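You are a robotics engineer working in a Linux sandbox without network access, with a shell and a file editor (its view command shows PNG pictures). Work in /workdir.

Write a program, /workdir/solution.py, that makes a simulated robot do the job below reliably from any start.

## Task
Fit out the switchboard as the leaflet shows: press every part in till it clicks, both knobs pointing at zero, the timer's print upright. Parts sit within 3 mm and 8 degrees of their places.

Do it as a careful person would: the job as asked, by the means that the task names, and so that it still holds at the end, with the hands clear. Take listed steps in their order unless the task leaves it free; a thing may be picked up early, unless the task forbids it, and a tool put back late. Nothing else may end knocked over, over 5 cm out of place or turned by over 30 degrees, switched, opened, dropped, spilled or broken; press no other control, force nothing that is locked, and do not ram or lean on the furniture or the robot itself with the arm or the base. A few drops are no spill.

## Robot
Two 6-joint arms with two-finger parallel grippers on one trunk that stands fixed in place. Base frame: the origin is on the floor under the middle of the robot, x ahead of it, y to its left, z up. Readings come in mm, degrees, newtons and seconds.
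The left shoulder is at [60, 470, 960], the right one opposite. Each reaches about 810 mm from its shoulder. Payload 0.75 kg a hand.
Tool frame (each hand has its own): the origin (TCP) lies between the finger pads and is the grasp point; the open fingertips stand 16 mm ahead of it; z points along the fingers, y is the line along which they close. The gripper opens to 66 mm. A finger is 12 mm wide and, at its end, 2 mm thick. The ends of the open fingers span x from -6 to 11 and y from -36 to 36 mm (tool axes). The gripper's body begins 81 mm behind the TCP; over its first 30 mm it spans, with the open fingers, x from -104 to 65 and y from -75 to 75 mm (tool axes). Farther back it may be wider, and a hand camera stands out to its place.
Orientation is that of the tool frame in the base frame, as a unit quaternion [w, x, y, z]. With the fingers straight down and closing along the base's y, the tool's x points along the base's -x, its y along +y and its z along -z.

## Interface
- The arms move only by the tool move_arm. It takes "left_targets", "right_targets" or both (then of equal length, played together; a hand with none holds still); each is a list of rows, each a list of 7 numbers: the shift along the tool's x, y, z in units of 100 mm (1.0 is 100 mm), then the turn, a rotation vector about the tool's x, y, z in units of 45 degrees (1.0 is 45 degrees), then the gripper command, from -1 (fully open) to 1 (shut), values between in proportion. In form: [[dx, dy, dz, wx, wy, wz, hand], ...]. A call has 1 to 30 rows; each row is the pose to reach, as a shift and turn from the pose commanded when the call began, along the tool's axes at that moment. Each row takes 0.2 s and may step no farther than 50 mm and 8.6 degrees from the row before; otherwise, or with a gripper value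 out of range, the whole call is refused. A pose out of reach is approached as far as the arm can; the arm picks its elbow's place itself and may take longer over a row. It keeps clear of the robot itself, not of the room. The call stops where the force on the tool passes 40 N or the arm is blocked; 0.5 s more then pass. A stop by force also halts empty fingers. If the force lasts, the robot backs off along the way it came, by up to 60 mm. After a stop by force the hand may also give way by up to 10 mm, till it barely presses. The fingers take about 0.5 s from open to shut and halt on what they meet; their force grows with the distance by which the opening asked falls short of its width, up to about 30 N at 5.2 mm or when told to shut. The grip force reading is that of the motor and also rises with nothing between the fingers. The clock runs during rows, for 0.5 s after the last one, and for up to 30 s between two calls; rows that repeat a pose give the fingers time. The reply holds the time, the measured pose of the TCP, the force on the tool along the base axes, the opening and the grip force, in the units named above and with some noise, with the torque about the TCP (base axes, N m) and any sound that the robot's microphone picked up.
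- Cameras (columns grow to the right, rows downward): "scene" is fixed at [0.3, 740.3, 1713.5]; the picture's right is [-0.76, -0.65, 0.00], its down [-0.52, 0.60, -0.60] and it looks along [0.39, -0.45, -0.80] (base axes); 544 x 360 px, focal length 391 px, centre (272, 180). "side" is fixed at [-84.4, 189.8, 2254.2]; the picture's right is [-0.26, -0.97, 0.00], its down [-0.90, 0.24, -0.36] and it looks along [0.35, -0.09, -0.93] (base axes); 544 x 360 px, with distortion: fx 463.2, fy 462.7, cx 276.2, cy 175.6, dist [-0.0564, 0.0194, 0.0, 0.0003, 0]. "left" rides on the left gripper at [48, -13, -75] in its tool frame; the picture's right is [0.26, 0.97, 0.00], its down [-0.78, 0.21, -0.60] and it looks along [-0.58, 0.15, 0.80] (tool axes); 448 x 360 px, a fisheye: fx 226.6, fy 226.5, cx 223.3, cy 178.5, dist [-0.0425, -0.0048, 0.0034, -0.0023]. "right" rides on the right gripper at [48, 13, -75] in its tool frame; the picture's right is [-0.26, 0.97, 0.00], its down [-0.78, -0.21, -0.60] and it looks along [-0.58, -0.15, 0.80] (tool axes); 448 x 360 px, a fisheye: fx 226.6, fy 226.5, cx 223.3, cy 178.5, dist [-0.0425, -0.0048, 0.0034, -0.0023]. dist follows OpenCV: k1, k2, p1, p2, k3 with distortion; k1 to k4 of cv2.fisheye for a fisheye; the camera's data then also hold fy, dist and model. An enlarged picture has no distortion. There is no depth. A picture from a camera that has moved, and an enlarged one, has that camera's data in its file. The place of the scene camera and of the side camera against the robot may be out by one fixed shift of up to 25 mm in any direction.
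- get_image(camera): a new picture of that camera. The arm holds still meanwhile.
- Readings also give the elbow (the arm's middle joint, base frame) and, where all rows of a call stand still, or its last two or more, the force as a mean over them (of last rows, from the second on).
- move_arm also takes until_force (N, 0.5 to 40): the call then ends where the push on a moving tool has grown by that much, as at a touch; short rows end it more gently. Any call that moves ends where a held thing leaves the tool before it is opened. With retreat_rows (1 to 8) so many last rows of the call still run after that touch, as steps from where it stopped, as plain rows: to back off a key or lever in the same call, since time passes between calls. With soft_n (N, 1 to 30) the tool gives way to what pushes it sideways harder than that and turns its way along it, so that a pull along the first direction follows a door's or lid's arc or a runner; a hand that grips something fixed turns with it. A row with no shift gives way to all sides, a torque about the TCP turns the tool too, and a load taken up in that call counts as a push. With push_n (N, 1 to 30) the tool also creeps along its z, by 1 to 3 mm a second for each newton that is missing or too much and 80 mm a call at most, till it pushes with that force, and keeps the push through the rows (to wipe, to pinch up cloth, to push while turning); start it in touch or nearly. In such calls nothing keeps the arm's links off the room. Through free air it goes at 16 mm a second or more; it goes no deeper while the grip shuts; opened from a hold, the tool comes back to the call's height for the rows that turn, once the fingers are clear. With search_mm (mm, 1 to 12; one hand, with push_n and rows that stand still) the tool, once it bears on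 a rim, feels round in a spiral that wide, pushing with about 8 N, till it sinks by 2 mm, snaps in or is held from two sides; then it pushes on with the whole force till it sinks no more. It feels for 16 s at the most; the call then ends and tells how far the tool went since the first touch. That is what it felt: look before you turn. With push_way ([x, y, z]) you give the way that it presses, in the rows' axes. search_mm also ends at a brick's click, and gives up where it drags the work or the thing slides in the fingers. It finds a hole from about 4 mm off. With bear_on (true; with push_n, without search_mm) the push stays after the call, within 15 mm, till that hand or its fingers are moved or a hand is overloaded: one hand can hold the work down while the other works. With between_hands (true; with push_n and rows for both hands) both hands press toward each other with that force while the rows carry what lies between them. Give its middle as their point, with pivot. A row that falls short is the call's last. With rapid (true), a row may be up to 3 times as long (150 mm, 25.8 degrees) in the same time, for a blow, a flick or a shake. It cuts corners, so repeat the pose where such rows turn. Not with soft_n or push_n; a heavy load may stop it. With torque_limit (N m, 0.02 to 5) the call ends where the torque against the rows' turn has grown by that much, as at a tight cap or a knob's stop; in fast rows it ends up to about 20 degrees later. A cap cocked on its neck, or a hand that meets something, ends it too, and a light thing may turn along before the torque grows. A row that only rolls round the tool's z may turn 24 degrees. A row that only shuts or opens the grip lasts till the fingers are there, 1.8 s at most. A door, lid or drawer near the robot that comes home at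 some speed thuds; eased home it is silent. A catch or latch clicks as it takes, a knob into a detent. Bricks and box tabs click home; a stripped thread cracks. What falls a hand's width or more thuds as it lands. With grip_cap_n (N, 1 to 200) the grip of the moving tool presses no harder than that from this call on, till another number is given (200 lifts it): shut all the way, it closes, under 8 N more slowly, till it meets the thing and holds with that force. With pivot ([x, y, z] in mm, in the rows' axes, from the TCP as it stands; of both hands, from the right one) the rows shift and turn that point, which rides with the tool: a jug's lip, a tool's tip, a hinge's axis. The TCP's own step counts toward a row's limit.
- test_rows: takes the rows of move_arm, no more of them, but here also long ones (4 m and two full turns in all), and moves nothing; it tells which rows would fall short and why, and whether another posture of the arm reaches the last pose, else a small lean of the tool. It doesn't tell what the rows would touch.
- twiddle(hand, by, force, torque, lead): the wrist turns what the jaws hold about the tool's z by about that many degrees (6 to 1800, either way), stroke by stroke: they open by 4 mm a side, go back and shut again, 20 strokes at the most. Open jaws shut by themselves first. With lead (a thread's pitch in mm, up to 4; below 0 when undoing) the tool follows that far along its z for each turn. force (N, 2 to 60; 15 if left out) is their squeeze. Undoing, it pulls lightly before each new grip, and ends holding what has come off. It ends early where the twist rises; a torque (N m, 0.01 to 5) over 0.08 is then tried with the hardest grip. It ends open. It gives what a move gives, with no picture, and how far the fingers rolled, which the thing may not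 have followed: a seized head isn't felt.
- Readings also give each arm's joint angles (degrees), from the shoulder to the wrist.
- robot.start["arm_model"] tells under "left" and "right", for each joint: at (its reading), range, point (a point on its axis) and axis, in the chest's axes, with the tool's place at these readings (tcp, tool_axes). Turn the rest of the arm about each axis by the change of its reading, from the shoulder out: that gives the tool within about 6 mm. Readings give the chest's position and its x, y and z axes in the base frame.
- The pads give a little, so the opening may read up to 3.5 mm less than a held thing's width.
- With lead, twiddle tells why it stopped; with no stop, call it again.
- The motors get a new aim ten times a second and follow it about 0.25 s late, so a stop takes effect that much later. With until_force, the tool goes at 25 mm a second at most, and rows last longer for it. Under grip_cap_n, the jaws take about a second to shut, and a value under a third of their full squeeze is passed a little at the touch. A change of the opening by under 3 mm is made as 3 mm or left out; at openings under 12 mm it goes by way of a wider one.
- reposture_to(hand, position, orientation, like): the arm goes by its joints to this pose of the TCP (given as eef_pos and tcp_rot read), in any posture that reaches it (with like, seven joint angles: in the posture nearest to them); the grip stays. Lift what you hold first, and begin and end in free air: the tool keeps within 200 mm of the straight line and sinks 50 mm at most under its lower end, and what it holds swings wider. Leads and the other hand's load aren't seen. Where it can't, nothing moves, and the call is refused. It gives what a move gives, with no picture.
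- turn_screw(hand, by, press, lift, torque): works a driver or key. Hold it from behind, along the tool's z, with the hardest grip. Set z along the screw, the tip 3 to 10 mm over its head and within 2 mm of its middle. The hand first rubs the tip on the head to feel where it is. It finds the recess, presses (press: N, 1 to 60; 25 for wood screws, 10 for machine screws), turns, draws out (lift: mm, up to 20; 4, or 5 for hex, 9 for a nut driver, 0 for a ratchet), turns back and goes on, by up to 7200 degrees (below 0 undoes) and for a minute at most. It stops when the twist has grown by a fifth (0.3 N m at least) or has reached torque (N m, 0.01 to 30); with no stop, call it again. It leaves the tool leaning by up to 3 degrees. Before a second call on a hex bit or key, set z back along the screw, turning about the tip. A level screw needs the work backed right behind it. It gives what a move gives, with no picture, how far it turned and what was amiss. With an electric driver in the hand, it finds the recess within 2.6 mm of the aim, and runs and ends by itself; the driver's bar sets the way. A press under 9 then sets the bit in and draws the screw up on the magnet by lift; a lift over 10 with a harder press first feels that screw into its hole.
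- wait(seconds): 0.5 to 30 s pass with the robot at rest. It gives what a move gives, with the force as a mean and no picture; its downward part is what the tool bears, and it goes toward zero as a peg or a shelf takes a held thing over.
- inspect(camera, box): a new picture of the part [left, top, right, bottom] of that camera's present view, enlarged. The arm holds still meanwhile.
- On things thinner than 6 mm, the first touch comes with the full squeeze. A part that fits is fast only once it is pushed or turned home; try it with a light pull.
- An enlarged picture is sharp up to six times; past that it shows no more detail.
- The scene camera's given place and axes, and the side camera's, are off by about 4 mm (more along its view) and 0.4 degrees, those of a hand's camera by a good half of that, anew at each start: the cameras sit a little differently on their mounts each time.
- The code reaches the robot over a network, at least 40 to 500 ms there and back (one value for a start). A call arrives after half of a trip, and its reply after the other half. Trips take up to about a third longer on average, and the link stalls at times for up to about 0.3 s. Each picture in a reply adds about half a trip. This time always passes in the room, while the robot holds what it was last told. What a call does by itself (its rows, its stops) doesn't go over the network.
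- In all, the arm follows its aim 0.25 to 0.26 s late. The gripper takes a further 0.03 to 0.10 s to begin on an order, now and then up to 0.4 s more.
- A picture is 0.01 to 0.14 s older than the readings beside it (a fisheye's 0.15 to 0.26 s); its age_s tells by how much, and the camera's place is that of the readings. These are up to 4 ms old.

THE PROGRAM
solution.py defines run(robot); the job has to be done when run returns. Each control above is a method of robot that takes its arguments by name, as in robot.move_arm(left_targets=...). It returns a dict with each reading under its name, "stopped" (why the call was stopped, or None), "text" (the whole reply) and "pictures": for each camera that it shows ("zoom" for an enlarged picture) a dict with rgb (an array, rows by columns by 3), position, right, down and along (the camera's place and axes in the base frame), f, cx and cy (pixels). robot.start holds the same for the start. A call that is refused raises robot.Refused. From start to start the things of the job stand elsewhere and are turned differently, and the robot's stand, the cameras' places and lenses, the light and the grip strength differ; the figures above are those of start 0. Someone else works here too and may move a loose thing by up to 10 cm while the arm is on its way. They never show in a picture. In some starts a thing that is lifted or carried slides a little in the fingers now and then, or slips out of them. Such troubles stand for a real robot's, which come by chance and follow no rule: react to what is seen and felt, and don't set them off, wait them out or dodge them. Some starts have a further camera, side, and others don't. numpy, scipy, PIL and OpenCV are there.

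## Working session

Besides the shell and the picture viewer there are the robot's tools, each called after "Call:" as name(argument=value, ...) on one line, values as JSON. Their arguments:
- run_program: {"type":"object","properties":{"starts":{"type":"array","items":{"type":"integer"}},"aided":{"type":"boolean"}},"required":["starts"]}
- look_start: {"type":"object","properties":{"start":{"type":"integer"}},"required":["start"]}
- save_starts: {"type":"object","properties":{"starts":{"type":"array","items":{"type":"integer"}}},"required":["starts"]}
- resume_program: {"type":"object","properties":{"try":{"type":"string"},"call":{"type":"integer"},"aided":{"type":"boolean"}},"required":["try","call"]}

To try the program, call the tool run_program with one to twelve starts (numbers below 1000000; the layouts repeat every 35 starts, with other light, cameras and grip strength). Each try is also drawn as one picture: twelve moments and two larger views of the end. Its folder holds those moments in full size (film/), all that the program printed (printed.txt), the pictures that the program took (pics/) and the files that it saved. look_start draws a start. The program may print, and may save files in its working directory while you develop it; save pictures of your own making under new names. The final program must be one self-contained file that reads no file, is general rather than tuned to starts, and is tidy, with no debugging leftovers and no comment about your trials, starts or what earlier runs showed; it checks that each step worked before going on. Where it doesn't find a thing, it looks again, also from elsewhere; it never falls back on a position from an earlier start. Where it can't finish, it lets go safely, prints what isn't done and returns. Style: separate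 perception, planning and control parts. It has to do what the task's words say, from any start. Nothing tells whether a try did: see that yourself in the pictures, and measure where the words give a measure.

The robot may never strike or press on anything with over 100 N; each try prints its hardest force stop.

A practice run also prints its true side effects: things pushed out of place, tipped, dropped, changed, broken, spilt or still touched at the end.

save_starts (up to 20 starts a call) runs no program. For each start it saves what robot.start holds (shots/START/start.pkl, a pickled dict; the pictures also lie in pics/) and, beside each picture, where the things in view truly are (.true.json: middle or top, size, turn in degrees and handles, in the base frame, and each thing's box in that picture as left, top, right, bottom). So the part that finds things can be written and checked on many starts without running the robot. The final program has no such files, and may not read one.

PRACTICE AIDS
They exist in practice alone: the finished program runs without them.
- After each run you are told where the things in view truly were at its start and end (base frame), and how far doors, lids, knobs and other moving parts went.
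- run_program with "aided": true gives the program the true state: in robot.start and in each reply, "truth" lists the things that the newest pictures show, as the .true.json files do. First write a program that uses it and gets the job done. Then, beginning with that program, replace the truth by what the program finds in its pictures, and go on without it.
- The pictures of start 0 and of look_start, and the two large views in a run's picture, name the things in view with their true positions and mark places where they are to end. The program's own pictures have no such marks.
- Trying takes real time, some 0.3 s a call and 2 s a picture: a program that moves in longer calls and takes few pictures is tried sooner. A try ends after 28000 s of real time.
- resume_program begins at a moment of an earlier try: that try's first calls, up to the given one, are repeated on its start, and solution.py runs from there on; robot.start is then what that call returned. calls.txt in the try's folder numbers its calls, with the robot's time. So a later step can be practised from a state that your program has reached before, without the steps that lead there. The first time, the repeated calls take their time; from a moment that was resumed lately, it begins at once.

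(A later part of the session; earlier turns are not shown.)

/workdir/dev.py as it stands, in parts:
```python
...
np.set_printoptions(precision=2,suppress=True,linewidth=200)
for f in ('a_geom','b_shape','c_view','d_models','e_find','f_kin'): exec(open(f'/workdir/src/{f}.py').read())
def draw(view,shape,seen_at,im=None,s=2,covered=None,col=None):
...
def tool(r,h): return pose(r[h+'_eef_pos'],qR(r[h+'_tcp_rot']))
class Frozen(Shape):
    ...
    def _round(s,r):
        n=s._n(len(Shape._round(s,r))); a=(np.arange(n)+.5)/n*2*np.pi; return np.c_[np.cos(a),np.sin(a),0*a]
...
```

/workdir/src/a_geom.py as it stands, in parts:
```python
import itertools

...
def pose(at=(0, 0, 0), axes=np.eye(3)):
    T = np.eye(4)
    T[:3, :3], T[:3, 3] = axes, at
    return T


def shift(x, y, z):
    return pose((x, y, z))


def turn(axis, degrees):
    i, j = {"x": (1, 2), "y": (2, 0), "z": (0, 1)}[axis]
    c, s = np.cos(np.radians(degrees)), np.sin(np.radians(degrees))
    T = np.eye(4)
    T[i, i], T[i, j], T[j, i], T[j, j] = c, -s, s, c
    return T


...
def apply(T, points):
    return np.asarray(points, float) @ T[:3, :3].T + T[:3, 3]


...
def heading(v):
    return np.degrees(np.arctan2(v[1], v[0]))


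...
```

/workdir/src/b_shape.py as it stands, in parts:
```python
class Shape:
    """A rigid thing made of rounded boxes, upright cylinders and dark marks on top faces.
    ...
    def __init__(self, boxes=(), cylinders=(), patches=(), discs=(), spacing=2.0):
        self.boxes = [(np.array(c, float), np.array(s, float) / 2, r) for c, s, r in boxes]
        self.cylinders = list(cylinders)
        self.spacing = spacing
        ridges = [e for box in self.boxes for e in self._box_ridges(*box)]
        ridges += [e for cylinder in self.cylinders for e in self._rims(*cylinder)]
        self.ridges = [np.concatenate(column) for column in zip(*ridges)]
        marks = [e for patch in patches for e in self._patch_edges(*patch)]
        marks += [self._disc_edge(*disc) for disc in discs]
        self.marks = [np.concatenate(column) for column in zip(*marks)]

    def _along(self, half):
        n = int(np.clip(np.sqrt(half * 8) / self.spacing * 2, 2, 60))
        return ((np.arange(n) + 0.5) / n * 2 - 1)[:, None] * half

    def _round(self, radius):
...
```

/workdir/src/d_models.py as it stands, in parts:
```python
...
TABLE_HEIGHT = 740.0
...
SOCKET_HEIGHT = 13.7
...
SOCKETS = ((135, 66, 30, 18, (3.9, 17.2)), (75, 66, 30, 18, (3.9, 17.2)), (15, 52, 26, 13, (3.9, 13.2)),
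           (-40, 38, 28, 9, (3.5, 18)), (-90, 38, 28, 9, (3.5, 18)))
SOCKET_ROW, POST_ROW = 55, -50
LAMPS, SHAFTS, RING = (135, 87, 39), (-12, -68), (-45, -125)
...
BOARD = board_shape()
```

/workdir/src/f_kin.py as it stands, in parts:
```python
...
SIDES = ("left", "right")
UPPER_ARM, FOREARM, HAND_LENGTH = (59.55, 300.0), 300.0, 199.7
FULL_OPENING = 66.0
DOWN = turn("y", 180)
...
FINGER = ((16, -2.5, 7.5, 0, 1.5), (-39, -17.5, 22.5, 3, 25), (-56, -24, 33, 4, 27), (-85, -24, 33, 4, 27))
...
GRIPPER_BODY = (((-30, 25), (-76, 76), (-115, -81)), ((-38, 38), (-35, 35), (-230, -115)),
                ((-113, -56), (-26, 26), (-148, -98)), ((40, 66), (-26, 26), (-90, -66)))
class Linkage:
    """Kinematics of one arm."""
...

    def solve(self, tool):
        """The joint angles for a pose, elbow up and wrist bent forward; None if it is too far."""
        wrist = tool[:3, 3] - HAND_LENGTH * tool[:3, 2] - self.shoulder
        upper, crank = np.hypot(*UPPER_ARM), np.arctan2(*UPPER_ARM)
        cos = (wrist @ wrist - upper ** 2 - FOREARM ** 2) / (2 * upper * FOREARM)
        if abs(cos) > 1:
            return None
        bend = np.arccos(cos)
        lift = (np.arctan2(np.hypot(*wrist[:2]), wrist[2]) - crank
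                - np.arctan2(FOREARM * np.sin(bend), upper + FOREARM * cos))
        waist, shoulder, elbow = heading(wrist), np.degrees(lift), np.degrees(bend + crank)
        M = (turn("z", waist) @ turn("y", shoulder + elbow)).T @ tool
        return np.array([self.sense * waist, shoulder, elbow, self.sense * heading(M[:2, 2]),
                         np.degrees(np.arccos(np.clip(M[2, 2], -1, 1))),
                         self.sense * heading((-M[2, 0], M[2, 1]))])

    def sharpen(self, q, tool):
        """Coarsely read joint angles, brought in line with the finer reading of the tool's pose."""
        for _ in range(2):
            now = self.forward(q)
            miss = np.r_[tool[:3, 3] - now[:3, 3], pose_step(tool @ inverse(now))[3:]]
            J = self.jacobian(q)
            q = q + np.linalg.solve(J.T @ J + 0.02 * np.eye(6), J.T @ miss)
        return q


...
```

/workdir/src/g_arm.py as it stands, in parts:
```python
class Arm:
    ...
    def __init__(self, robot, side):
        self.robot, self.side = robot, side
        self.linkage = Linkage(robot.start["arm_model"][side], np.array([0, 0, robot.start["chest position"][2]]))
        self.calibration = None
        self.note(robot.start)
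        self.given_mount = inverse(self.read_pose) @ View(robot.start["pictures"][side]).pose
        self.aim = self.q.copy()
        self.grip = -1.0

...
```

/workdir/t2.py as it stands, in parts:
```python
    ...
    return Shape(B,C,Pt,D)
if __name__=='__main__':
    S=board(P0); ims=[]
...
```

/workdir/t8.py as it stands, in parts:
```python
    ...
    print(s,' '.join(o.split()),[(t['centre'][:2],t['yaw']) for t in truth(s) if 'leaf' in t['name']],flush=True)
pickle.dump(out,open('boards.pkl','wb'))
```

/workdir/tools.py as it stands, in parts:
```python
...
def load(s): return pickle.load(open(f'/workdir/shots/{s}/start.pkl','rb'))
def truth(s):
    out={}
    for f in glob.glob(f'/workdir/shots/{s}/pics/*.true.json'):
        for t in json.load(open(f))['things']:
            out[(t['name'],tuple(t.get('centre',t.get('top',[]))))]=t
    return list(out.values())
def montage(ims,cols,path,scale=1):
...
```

```bash
cd /workdir && python - <<'EOF'
s=open('src/b_shape.py').read()
s=s.replace("""        self.marks = [np.concatenate(column) for column in zip(*marks)]
""","""        self.marks = [np.concatenate(column) for column in zip(*marks)]
        self.solids = [middle + half * list(itertools.product((-1, 1), repeat=3)) for middle, half, _ in self.boxes]
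        self.solids += [np.concatenate([(x, y, z) + radius * self._round(radius) for z in (bottom, top)])
                        for x, y, radius, bottom, top, _ in self.cylinders]
        self.corners = np.concatenate(self.solids)
""")
open('src/b_shape.py','w').write(s)
s=open('src/d_models.py').read()
s+='''LEAFLET = Shape([((0, 0, 148.5), (2, 420, 297), 0.1)])


class Kind:
    """A sort of part.

    plug: how far it travels from the mouth of its seat till it is home; period: the turn about its
    axis after which it looks the same, 0 for any; holds: where the fingers may take it, each as
    (height of the grip, lowest height for a fingertip, {direction of closing: width}).
    """

    def __init__(self, name, shape, plug, period, holds):
        self.name, self.shape, self.plug, self.period, self.holds = name, shape, plug, period, holds
        self.round = not shape.boxes
        self.bottom, self.top = shape.corners[:, 2].min(), shape.corners[:, 2].max()
        self.middle = np.array([0, 0, (self.bottom + self.top) / 2])
        self.radius = np.linalg.norm(shape.corners - self.middle, axis=1).max()


def bladed(base, body, blade, apart):
    """A part with a base, a body on it and two blades under it; base and body end in their rounding."""
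    boxes = [((0, 0, base[2] / 2), base[:3], base[3]), ((0, 0, base[2] + body[2] / 2), body[:3], body[3])]
    boxes += [((side * apart, 0, -blade[2] / 2), blade, 0.1) for side in (-1, 1)]
    return Shape(boxes, spacing=1.5)


def all_round(width):
    return {direction: width for direction in range(0, 180, 15)}


def lens(colour):
    shape = Shape(cylinders=[(0, 0, 11.5, 0, 19.2, 6.6)], spacing=1.5)
    return Kind(colour + " lens", shape, 12, 0, [(9, 3.5, all_round(23))])


PORCELAIN_FUSE = Kind("porcelain fuse", bladed((58, 24, 12, 3), (46, 18, 16, 3), (2.5, 16, 12), 18), 12, 180,
                      [(22, 14, {0: 46, 90: 18})])
SMALL_FUSE = Kind("small fuse", bladed((44, 20, 12, 3), (32, 14, 16, 3), (2.5, 12, 12), 13), 12, 180,
                  [(22, 14, {0: 32, 90: 14})])
RELAY = Kind("relay", bladed((30, 23, 4.3, 0.6), (29, 22, 31.7, 2), (2, 17, 8), 9), 8, 180,
             [(24, 8, {0: 29, 90: 22})])
TIMER = Kind("timer", Shape([((0, 0, 22.5), (45, 44.5, 45), 2.7)], [(0, 0, 11.6, -10.5, 0, 0.1)], spacing=1.5),
             10.5, 360, [(25, 8, {0: 45, 90: 45})])
RED_LENS, YELLOW_LENS, GREEN_LENS = lens("red"), lens("yellow"), lens("green")
KNOB = Kind("knob", Shape(cylinders=[(0, 0, 13.8, 0, 12, 1.2), (0, 0, 13.05, 1, 20, 0.2)],
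                          patches=[((6.25, 0, 20.4), (10.5, 2.5), -1)], spacing=1.5), 11, 360,
            [(11, 3.5, all_round(27.5))])

# What the leaflet asks for, in its order: each seat's kind of part and its pose on the board
SEATS = [(kind, shift(SOCKET_ROW, socket[0], SOCKET_HEIGHT))
         for kind, socket in zip((PORCELAIN_FUSE, PORCELAIN_FUSE, SMALL_FUSE, RELAY, RELAY), SOCKETS)]
SEATS += [(TIMER, shift(*RING, SOCKET_HEIGHT))]
SEATS += [(kind, shift(POST_ROW, y, 3)) for kind, y in zip((RED_LENS, YELLOW_LENS, GREEN_LENS), LAMPS)]
SEATS += [(KNOB, shift(POST_ROW, y, 3)) for y in SHAFTS]
KINDS = list(dict.fromkeys(kind for kind, _ in SEATS))


def resting(kind, x, y, attitude, floor=TABLE_HEIGHT):
    """The pose of a part that rests in some attitude with its middle over (x, y)."""
    T = attitude @ pose(-kind.middle)
    return shift(x, y, floor - apply(T, kind.shape.corners)[:, 2].min()) @ T


'''
open('src/d_models.py','w').write(s)

s=open('src/f_kin.py').read()
a=s.index('    def solve(self, tool):'); b=s.index('    def sharpen(')
s=s[:a]+'''    def solve(self, tool):
        """The joint angles for one pose or many, elbow up and wrist bent forward; NaN where it is too far."""
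        wrist = tool[..., :3, 3] - HAND_LENGTH * tool[..., :3, 2] - self.shoulder
        upper, crank = np.hypot(*UPPER_ARM), np.arctan2(*UPPER_ARM)
        cos = ((wrist ** 2).sum(-1) - upper ** 2 - FOREARM ** 2) / (2 * upper * FOREARM)
        bend = np.arccos(np.where(abs(cos) < 1, cos, np.nan))
        waist = np.arctan2(wrist[..., 1], wrist[..., 0])
        shoulder = (np.arctan2(np.hypot(wrist[..., 0], wrist[..., 1]), wrist[..., 2]) - crank
                    - np.arctan2(FOREARM * np.sin(bend), upper + FOREARM * cos))
        pitch = shoulder + bend + crank
        along = np.stack([np.cos(waist) * np.sin(pitch), np.sin(waist) * np.sin(pitch), np.cos(pitch)], -1)
        across = np.stack([-np.sin(waist), np.cos(waist), 0 * waist], -1)
        M = np.stack([np.cross(across, along), across, along], -2) @ tool[..., :3, :3]
        return np.degrees(np.stack([self.sense * waist, shoulder, bend + crank,
                                    self.sense * np.arctan2(M[..., 1, 2], M[..., 0, 2]),
                                    np.arccos(np.clip(M[..., 2, 2], -1, 1)),
                                    self.sense * np.arctan2(M[..., 2, 1], -M[..., 2, 0])], -1))

    def elbow(self, q):
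        waist, shoulder = np.radians(self.sense * q[..., 0]), np.radians(q[..., 1]) + np.arctan2(*UPPER_ARM)
        return self.shoulder + np.hypot(*UPPER_ARM) * np.stack(
            [np.cos(waist) * np.sin(shoulder), np.sin(waist) * np.sin(shoulder), np.cos(shoulder)], -1)

'''+s[b:]
open('src/f_kin.py','w').write(s)
EOF
cat > src/g_plan.py <<'EOF'
# ======================================================================================
# Planning: which arm takes a part how, where it is put down on the way, and the paths.
# ======================================================================================

HOVER = 45.0          # straight up and down over each pick and each place
FINGER_ROOM = 8.0     # between each open finger and the part, when taking it
RELEASE_ROOM = 4.0    # and when letting go


def box_surface(ranges, spacing):
    ticks = [np.linspace(a, b, int(np.ceil((b - a) / spacing)) + 1) for a, b in ranges]
    grid = np.array(list(itertools.product(*ticks)))
    return grid[((grid == grid.min(0)) | (grid == grid.max(0))).any(1)]


BODY_POINTS = np.concatenate([box_surface(ranges, 20) for ranges in GRIPPER_BODY])


@functools.lru_cache(None)
def gripper_points(shut, wide):
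    """Points on the gripper, its fingers swept between two openings, and the grade of room that each needs."""
    slices, points, grades = np.array(FINGER)[::-1], [], []
    for z in (16, 11, 5, -2, -10, -19, -29, -39, -52, -66, -80):
        x0, x1, y0, y1 = (np.interp(z, slices[:, 0], slices[:, i]) for i in range(1, 5))
        ring = box_surface(((x0, x1), (shut / 2 + y0, wide / 2 + y1), (z, z)), 6 if z > -15 else 14)
        points += [ring, ring * [1, -1, 1]]
        grades += [0 if z > -15 else 1] * 2 * len(ring)
    return np.concatenate(points + [BODY_POINTS]), np.array(grades + [2] * len(BODY_POINTS))


class Terrain:
    """The height of everything on the table, widened by several grades of safety room."""

    ORIGIN, SIZE, CELL = np.array([100, -750]), (450, 750), 2.0
    SIDEWAYS, UPWARD = (2, 6, 10, 20, 40), np.array([1.5, 4, 7, 18, 40])

    def __init__(self, things):
        height = np.full(self.SIZE, TABLE_HEIGHT, np.float32)
        solids = [apply(T, solid) for shape, T in things for solid in shape.solids]
        for solid in sorted(solids, key=lambda corners: corners[:, 2].max()):
            cells = np.round((solid[:, :2] - self.ORIGIN) / self.CELL * 16).astype(np.int32)
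            cv2.fillConvexPoly(height, cv2.convexHull(cells[:, ::-1].copy()), float(solid[:, 2].max()), shift=4)
        discs = (cv2.getStructuringElement(cv2.MORPH_ELLIPSE, (r + 1, r + 1)) for r in self.SIDEWAYS)
        self.heights = np.array([cv2.dilate(height, disc) for disc in discs])

    def height(self, points, grades):
        cell = np.round((points[..., :2] - self.ORIGIN) / self.CELL).astype(int)
        return self.heights[grades, cell[..., 0].clip(0, self.SIZE[0] - 1), cell[..., 1].clip(0, self.SIZE[1] - 1)]

    def room(self, poses, points, grades):
        """For each pose, the least height of the points that ride on it over what they need."""
        points = points @ poses[:, :3, :3].transpose(0, 2, 1) + poses[:, None, :3, 3]
        return (points[..., 2] - self.height(points, grades) - self.UPWARD[grades]).min(1)


class Grasp:
    """A way to hold a part: the tool's pose in the part's frame, and the part's width there."""

    def __init__(self, tool, width):
        self.tool, self.width = tool, width
        self.wide = min(width + 2 * FINGER_ROOM, FULL_OPENING)
        self.loose = min(width + 2 * RELEASE_ROOM, FULL_OPENING)


@functools.lru_cache(None)
def grasps_of(kind):
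    grasps = []
    tilts = (0, 12, 24, 36, 48, 90) if kind.round else (0, 15, 28, 36, 40, 45, 50, 54, 62, 75, 90, 135)
    for (height, lowest, widths), tilt, lean, flip in itertools.product(kind.holds, tilts, (1, -1), (90, -90)):
        sin, cos = np.sin(np.radians(tilt)), np.cos(np.radians(tilt))
        depth = min((height - lowest - 5 * sin) / max(cos, 0.01), 7 if kind.radius < 38 else 11)
        grasps += [Grasp(shift(0, 0, height) @ turn("z", direction + flip) @ turn("y", lean * tilt) @ DOWN
                         @ shift(-2.5, 0, depth - 16), width)
                   for direction, width in widths.items() if tilt or lean > 0]
    return grasps


def posture_cost(linkage, q):
    """How awkward some joint angles are: small in the middle of the range, infinite where they won't do."""
    margin = np.minimum(q - linkage.limits[:, 0], linkage.limits[:, 1] - q)
    margin[:, 2] = np.minimum(margin[:, 2], q[:, 2] - 24)
    margin[:, 4] = np.minimum(margin[:, 4], q[:, 4] - 10)
    roll = np.radians(linkage.sense * q[:, 5])
    margin[:, 4] = np.minimum(margin[:, 4], np.interp(np.cos(roll), (-1, 0.6, 0.95), (118, 112, 95)) - q[:, 4])
    cost = (2 * np.exp(-margin / 8)).sum(1) + (q[:, 3] / 120) ** 2
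    return np.where(margin.min(1) > 3, cost, np.inf)


class Planner:
    def __init__(self, arms):
        self.arms = arms

    def reach_cost(self, side, tools):
        """The cost of coming straight down to each of these poses of the tool, obstacles aside."""
        arm = self.arms[side]
        return np.maximum(*(posture_cost(arm.linkage, arm.joints_for(shift(0, 0, z) @ tools)) for z in (0, HOVER)))

    def grip_costs(self, side, parts, grasps, terrain, taking):
        """The cost of the hand's being at each part's pose with the grasp that goes with it."""
        tools = parts @ np.array([grasp.tool for grasp in grasps])
        slant = np.degrees(np.arccos(np.clip(-tools[:, 2, 2], -1, 1)))
        cost = np.where((slant < 57) & (abs(tools[:, 2, 1]) < 0.2), (slant / 60) ** 2, np.inf)
        live = np.isfinite(cost)
        cost[live] += self.reach_cost(side, tools[live])
        spans = np.array([(g.width, g.wide if taking else g.loose) for g in grasps])
        for span in np.unique(spans[np.isfinite(cost)], axis=0):
            points, grades = gripper_points(*span)
            live = np.flatnonzero(np.isfinite(cost) & (spans == span).all(1))
            for some in np.array_split(live, len(live) // 300 + 1):
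                tight = terrain.room(tools[some], points, grades)
                roomy = terrain.room(tools[some], points[grades > 0], grades[grades > 0] + 1)
                cost[some] += np.where(tight > 0, np.clip(-roomy / 12, 0, 1.5), np.inf)
        return cost

    def options(self, kind, places, terrain, taking):
        """All (cost, side, grasp, place) with which a hand can be at a part in one of these places."""
        pairs = list(itertools.product(grasps_of(kind), places))
        grasps, parts = [grasp for grasp, _ in pairs], np.array([place for _, place in pairs])
        found = [(cost, side, *pair) for side in SIDES
                 for cost, pair in zip(self.grip_costs(side, parts, grasps, terrain, taking), pairs)
                 if np.isfinite(cost)]
        return sorted(found, key=lambda option: option[0])
EOF
sed -i 's/^import itertools/import functools\nimport itertools/' src/a_geom.py
git init -q . 2>/dev/null; mv src/g_arm.py src/h_arm.py
sed -i "s/'f_kin'): exec/'f_kin','g_plan'): exec/" dev.py
cat > t12.py <<'EOF'
from dev import *
import time
Bs=pickle.load(open('boards.pkl','rb'))
class FA:
    def __init__(s,side,st): s.linkage=Linkage(st['arm_model'][side],np.array([0,0,st['chest position'][2]]))
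    def joints_for(s,t): return s.linkage.solve(t)
def kind_of(n): return [k for k in KINDS if k.name in n.replace('lamp ','')][0]
def true_pose(t):
    k=kind_of(t['name'])
    if t['tilt']>45: A=turn('z',t['yaw']+(90 if k is TIMER else 270))@turn('x',-90)
    else: A=turn('z',t['yaw']+90)
    return k,resting(k,*t['centre'][:2],A)
def leaflet_things(T):
    return [(Shape([((0,0,z+12.5),(2,420,25),.1) for z in range(0,297,25)]),T)]
def layout(s):
    t=truth(s); c=[Bs[k] for k in Bs if k[0]==s]
    good=[Bs[k] for k in Bs if k[0]==s and k[1] in('side','scene') and Bs[k][1]>.45]
    b=max(good or c,key=lambda x:x[1])[0]; B=shift(*b[:2,3],780)@turn('z',heading(b[:2,0]))
    l=[x for x in t if 'leaf' in x['name']]
    L=(shift(*l[0]['centre'][:2],740)@turn('z',l[0]['yaw']+90) if l else shift(B[0,3]+290,B[1,3],740))@shift(-96,0,0)@turn('y',27)
    return B,L,[true_pose(x) for x in t if 'leaf' not in x['name']]
if __name__=='__main__':
  for s in range(35):
    st=load(s); P=Planner({d:FA(d,st) for d in SIDES}); B,L,parts=layout(s); out=[]; done=[]; t0=time.time()
    for kind,seat in SEATS:
        p=[p for p in parts if p[0] is kind][0]; parts=[x for x in parts if x is not p]
        terr=Terrain([(BOARD,B)]+leaflet_things(L)+[(k.shape,T) for k,T in parts+done])
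        picks=P.options(kind,[p[1]],terr,True)
        goals=[B@seat@turn('z',a) for a in range(0,360,kind.period or 15)]
        puts=P.options(kind,goals,terr,False)
        best={}
        for c,side,g,_ in puts: best.setdefault((side,g),c)
        d=[(c+best[side,g],side) for c,side,g,_ in picks if (side,g) in best]
        out.append('%4.1f%s'%(min(d)[0],min(d)[1][0]) if d else '%2s>%-2s'%(''.join(sorted({x[1][0] for x in picks})),''.join(sorted({x[1][0] for x in puts}))))
        done.append((kind,B@seat))
    print('%2d'%s,np.round(B[:2,3]),*out,'%.1fs'%(time.time()-t0),flush=True)
EOF
OMP_NUM_THREADS=1 python t12.py
```

```text
 0 [508. -56.]  2.6l  l>l   l>r   5.3r   >r   1.9r  0.3l  0.5l  2.4l  0.4r  0.7r 1.1s
 1 [460.  52.]   >l   l>l   l>lr  r>lr  r>lr  2.6r  0.1l  0.1l   >lr   >lr  r>lr 1.1s
 2 [448.  45.]   >l   3.3l   >lr  r>lr lr>lr  1.9r  0.1l  0.1l  0.1l  0.9r  0.6r 1.1s
 3 [460. -53.]  2.1l   >lr  7.8l  1.8r  3.7r  2.2r  0.3l  0.2l  0.5l  0.2r  0.2r 1.2s
 4 [457.  40.]  1.9l  l>l   l>lr  4.1r  r>lr  2.1r  0.2l  0.4l  0.1l  1.0r  0.4r 1.3s
 5 [510.  -6.]   >l   l>l   l>lr   >r   r>r   1.8r  0.7l  1.5l  0.4l  0.9r  0.9r 1.2s
 6 [460. -50.]  2.1l  2.4l  3.6l  r>r   r>r   3.1r  0.1l   >lr  0.4l  0.3r  0.1r 1.4s
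 7 [ 457. -154.]  2.7r  l>r  lr>r   r>r   r>r   1.8r  1.1l   >lr  1.5l  0.1r  0.1r 1.3s
 8 [456. -68.]  l>lr  3.2l  l>lr   >r   r>r   2.1r  0.9l   >lr  0.5l  0.2r  0.1r 1.4s
 9 [504. -13.]  l>l   3.3l  l>lr  r>r   r>r   r>r   0.9l  0.2l  0.4l  r>lr  2.1r 1.1s
10 [ 505. -109.]  3.0l  l>r    >r   r>r   2.6r  2.2r  0.5l  0.8l  0.3r  0.4r  0.5r 1.1s
11 [436. -34.]  2.2l  2.7l  3.1l  2.7r  r>r   2.8r  0.5l  0.2l  1.0l  0.2r  1.8r 1.3s
12 [399. -15.]  l>lr  3.8l   >lr  r>lr  1.9r  2.7r  0.1l  0.8l  0.2l  0.7r  0.1r 1.4s
13 [ 454. -161.]  l>lr  3.1r  1.9r  r>r   r>r   3.8r   >lr  0.8l  1.7l  1.0r  0.4r 1.2s
14 [ 557. -102.]   >l   l>r    >r   r>r   3.3r  r>r   0.7l  1.0l  0.8r  1.4r  0.5r 1.0s
15 [ 503. -161.]  l>r    >r   l>r    >r   r>r   2.6r  0.8l  0.3r  0.8r  0.3r  0.8r 1.2s
16 [403. -12.]  1.9l  2.1l  l>lr  r>lr   >lr  2.0r  0.1l  0.2l  2.2l  1.4r  0.5r 1.5s
17 [464. -49.]  2.1l  l>lr  l>lr   >r    >r   r>r   0.2l  0.3l  0.4l  0.2r  0.1r 1.3s
18 [512.   1.]  l>l    >l   6.8l  3.0r  2.1r  2.0r  0.2l  0.3l  0.3l  r>lr  0.9r 1.2s
19 [456.  37.]  1.8l  l>l   2.9l  2.7r   >lr  2.0r  0.1l  0.1l  0.2l   >lr  0.3r 1.3s
20 [456. -46.]  l>l   l>lr   >lr   >r   r>r   2.9r  0.2l  0.2l  0.7l  0.3r  0.3r 1.4s
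21 [456.  44.]   >l   l>l  lr>lr lr>lr  r>lr  2.0r  0.1l  0.1l   >lr  1.8r  0.6r 1.3s
22 [466. -63.]  1.9l   >lr  l>r   1.9r  r>r   1.9r  0.2l  0.3l  0.5l  1.6r  0.2r 1.3s
23 [503. 105.]  1.7l  l>l   l>l   r>l   r>lr  2.2r  0.1l  0.3l  3.1l  2.4r  r>l  1.4s
24 [448.  42.]  3.0l  6.1l  4.5l  3.2r  2.4r  2.5r  0.1l  0.1l  0.2l  0.8r  0.4r 1.5s
25 [461.  52.]   >l   1.7l  l>lr lr>lr  2.2r  2.0r  0.3l  0.1l  0.9l  1.1r  0.7r 1.3s
26 [466.  57.]  1.7l  1.7l  l>l    >lr  r>lr  1.9r  0.1l  1.5l  0.2l  r>lr  1.0r 1.2s
27 [508.   6.]  3.2l  2.4l  5.6l   >r   2.2r  2.2r  0.1l  0.2l  0.3l  0.9r  1.2r 1.2s
28 [455. 157.]  2.6l  2.3l   >l   r>l   r>lr  3.0r  1.5l  0.1l  0.3l  r>lr  r>l  1.2s
29 [447. -61.]  2.0l  2.8l  5.2l  r>r   3.5r  2.2r  0.2l  0.9l  0.4l  1.7r  r>lr 1.3s
30 [ 462. -103.]   >lr  2.4l  l>r   r>r   1.8r  3.0r  0.3l  0.4l  0.7l  0.4r  r>r  1.2s
31 [454. -59.]  2.2l  2.0l  3.6l  1.8r  r>r   r>r   0.2l  0.2l  0.5l  2.1r  r>lr 1.2s
32 [412.  90.]  2.6l  2.7l  3.9l   >lr  2.3r  4.5r  1.0l  0.1l  0.1l  0.9r  0.7r 1.2s
33 [ 456. -142.]  1.9l   >lr  l>r    >r   3.2r  3.1r  0.4l  0.6l  2.1r  0.3r   >r  1.2s
34 [509. -14.]  2.0l   >l    >lr  r>r   2.3r  r>r   0.2l  0.2l  0.5l  0.6r  0.7r 1.1s
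```

```bash
cd /workdir && sed -i "s/B=shift(\*b\[:2,3\],780)@turn('z',heading(b\[:2,0\]))/B=shift(*np.round((b[:2,3]-[5,-3])\/50)*50,780)/" t12.py && cat > t13.py <<'EOF'
from t12 import *
ims=[]
for s in range(35):
    st=load(s); P=Planner({d:FA(d,st) for d in SIDES}); B,L,parts=layout(s)
    im=np.zeros((300,500,3),np.uint8)+40
    def px(P): return np.c_[250-P[:,1]/2,(850-P[:,0])/2].astype(np.int32)
    for sh,T in [(BOARD,B)]+leaflet_things(L):
        for so in sh.solids: cv2.polylines(im,[cv2.convexHull(px(apply(T,so)))],1,(150,150,150))
    for p in parts:
        terr=Terrain([(BOARD,B)]+leaflet_things(L)+[(k.shape,T) for k,T in parts if T is not p[1]])
        picks=P.options(p[0],[p[1]],terr,True)
        for so in p[0].shape.solids: cv2.fillConvexPoly(im,cv2.convexHull(px(apply(p[1],so))),(0,200,0) if picks else (255,0,0))
    cv2.putText(im,str(s),(5,20),0,.6,(255,255,255)); ims.append(im[40:,:])
montage(ims[:20],4,'v/a.png')
EOF
OMP_NUM_THREADS=1 python t13.py
```

```text
(no output)
```

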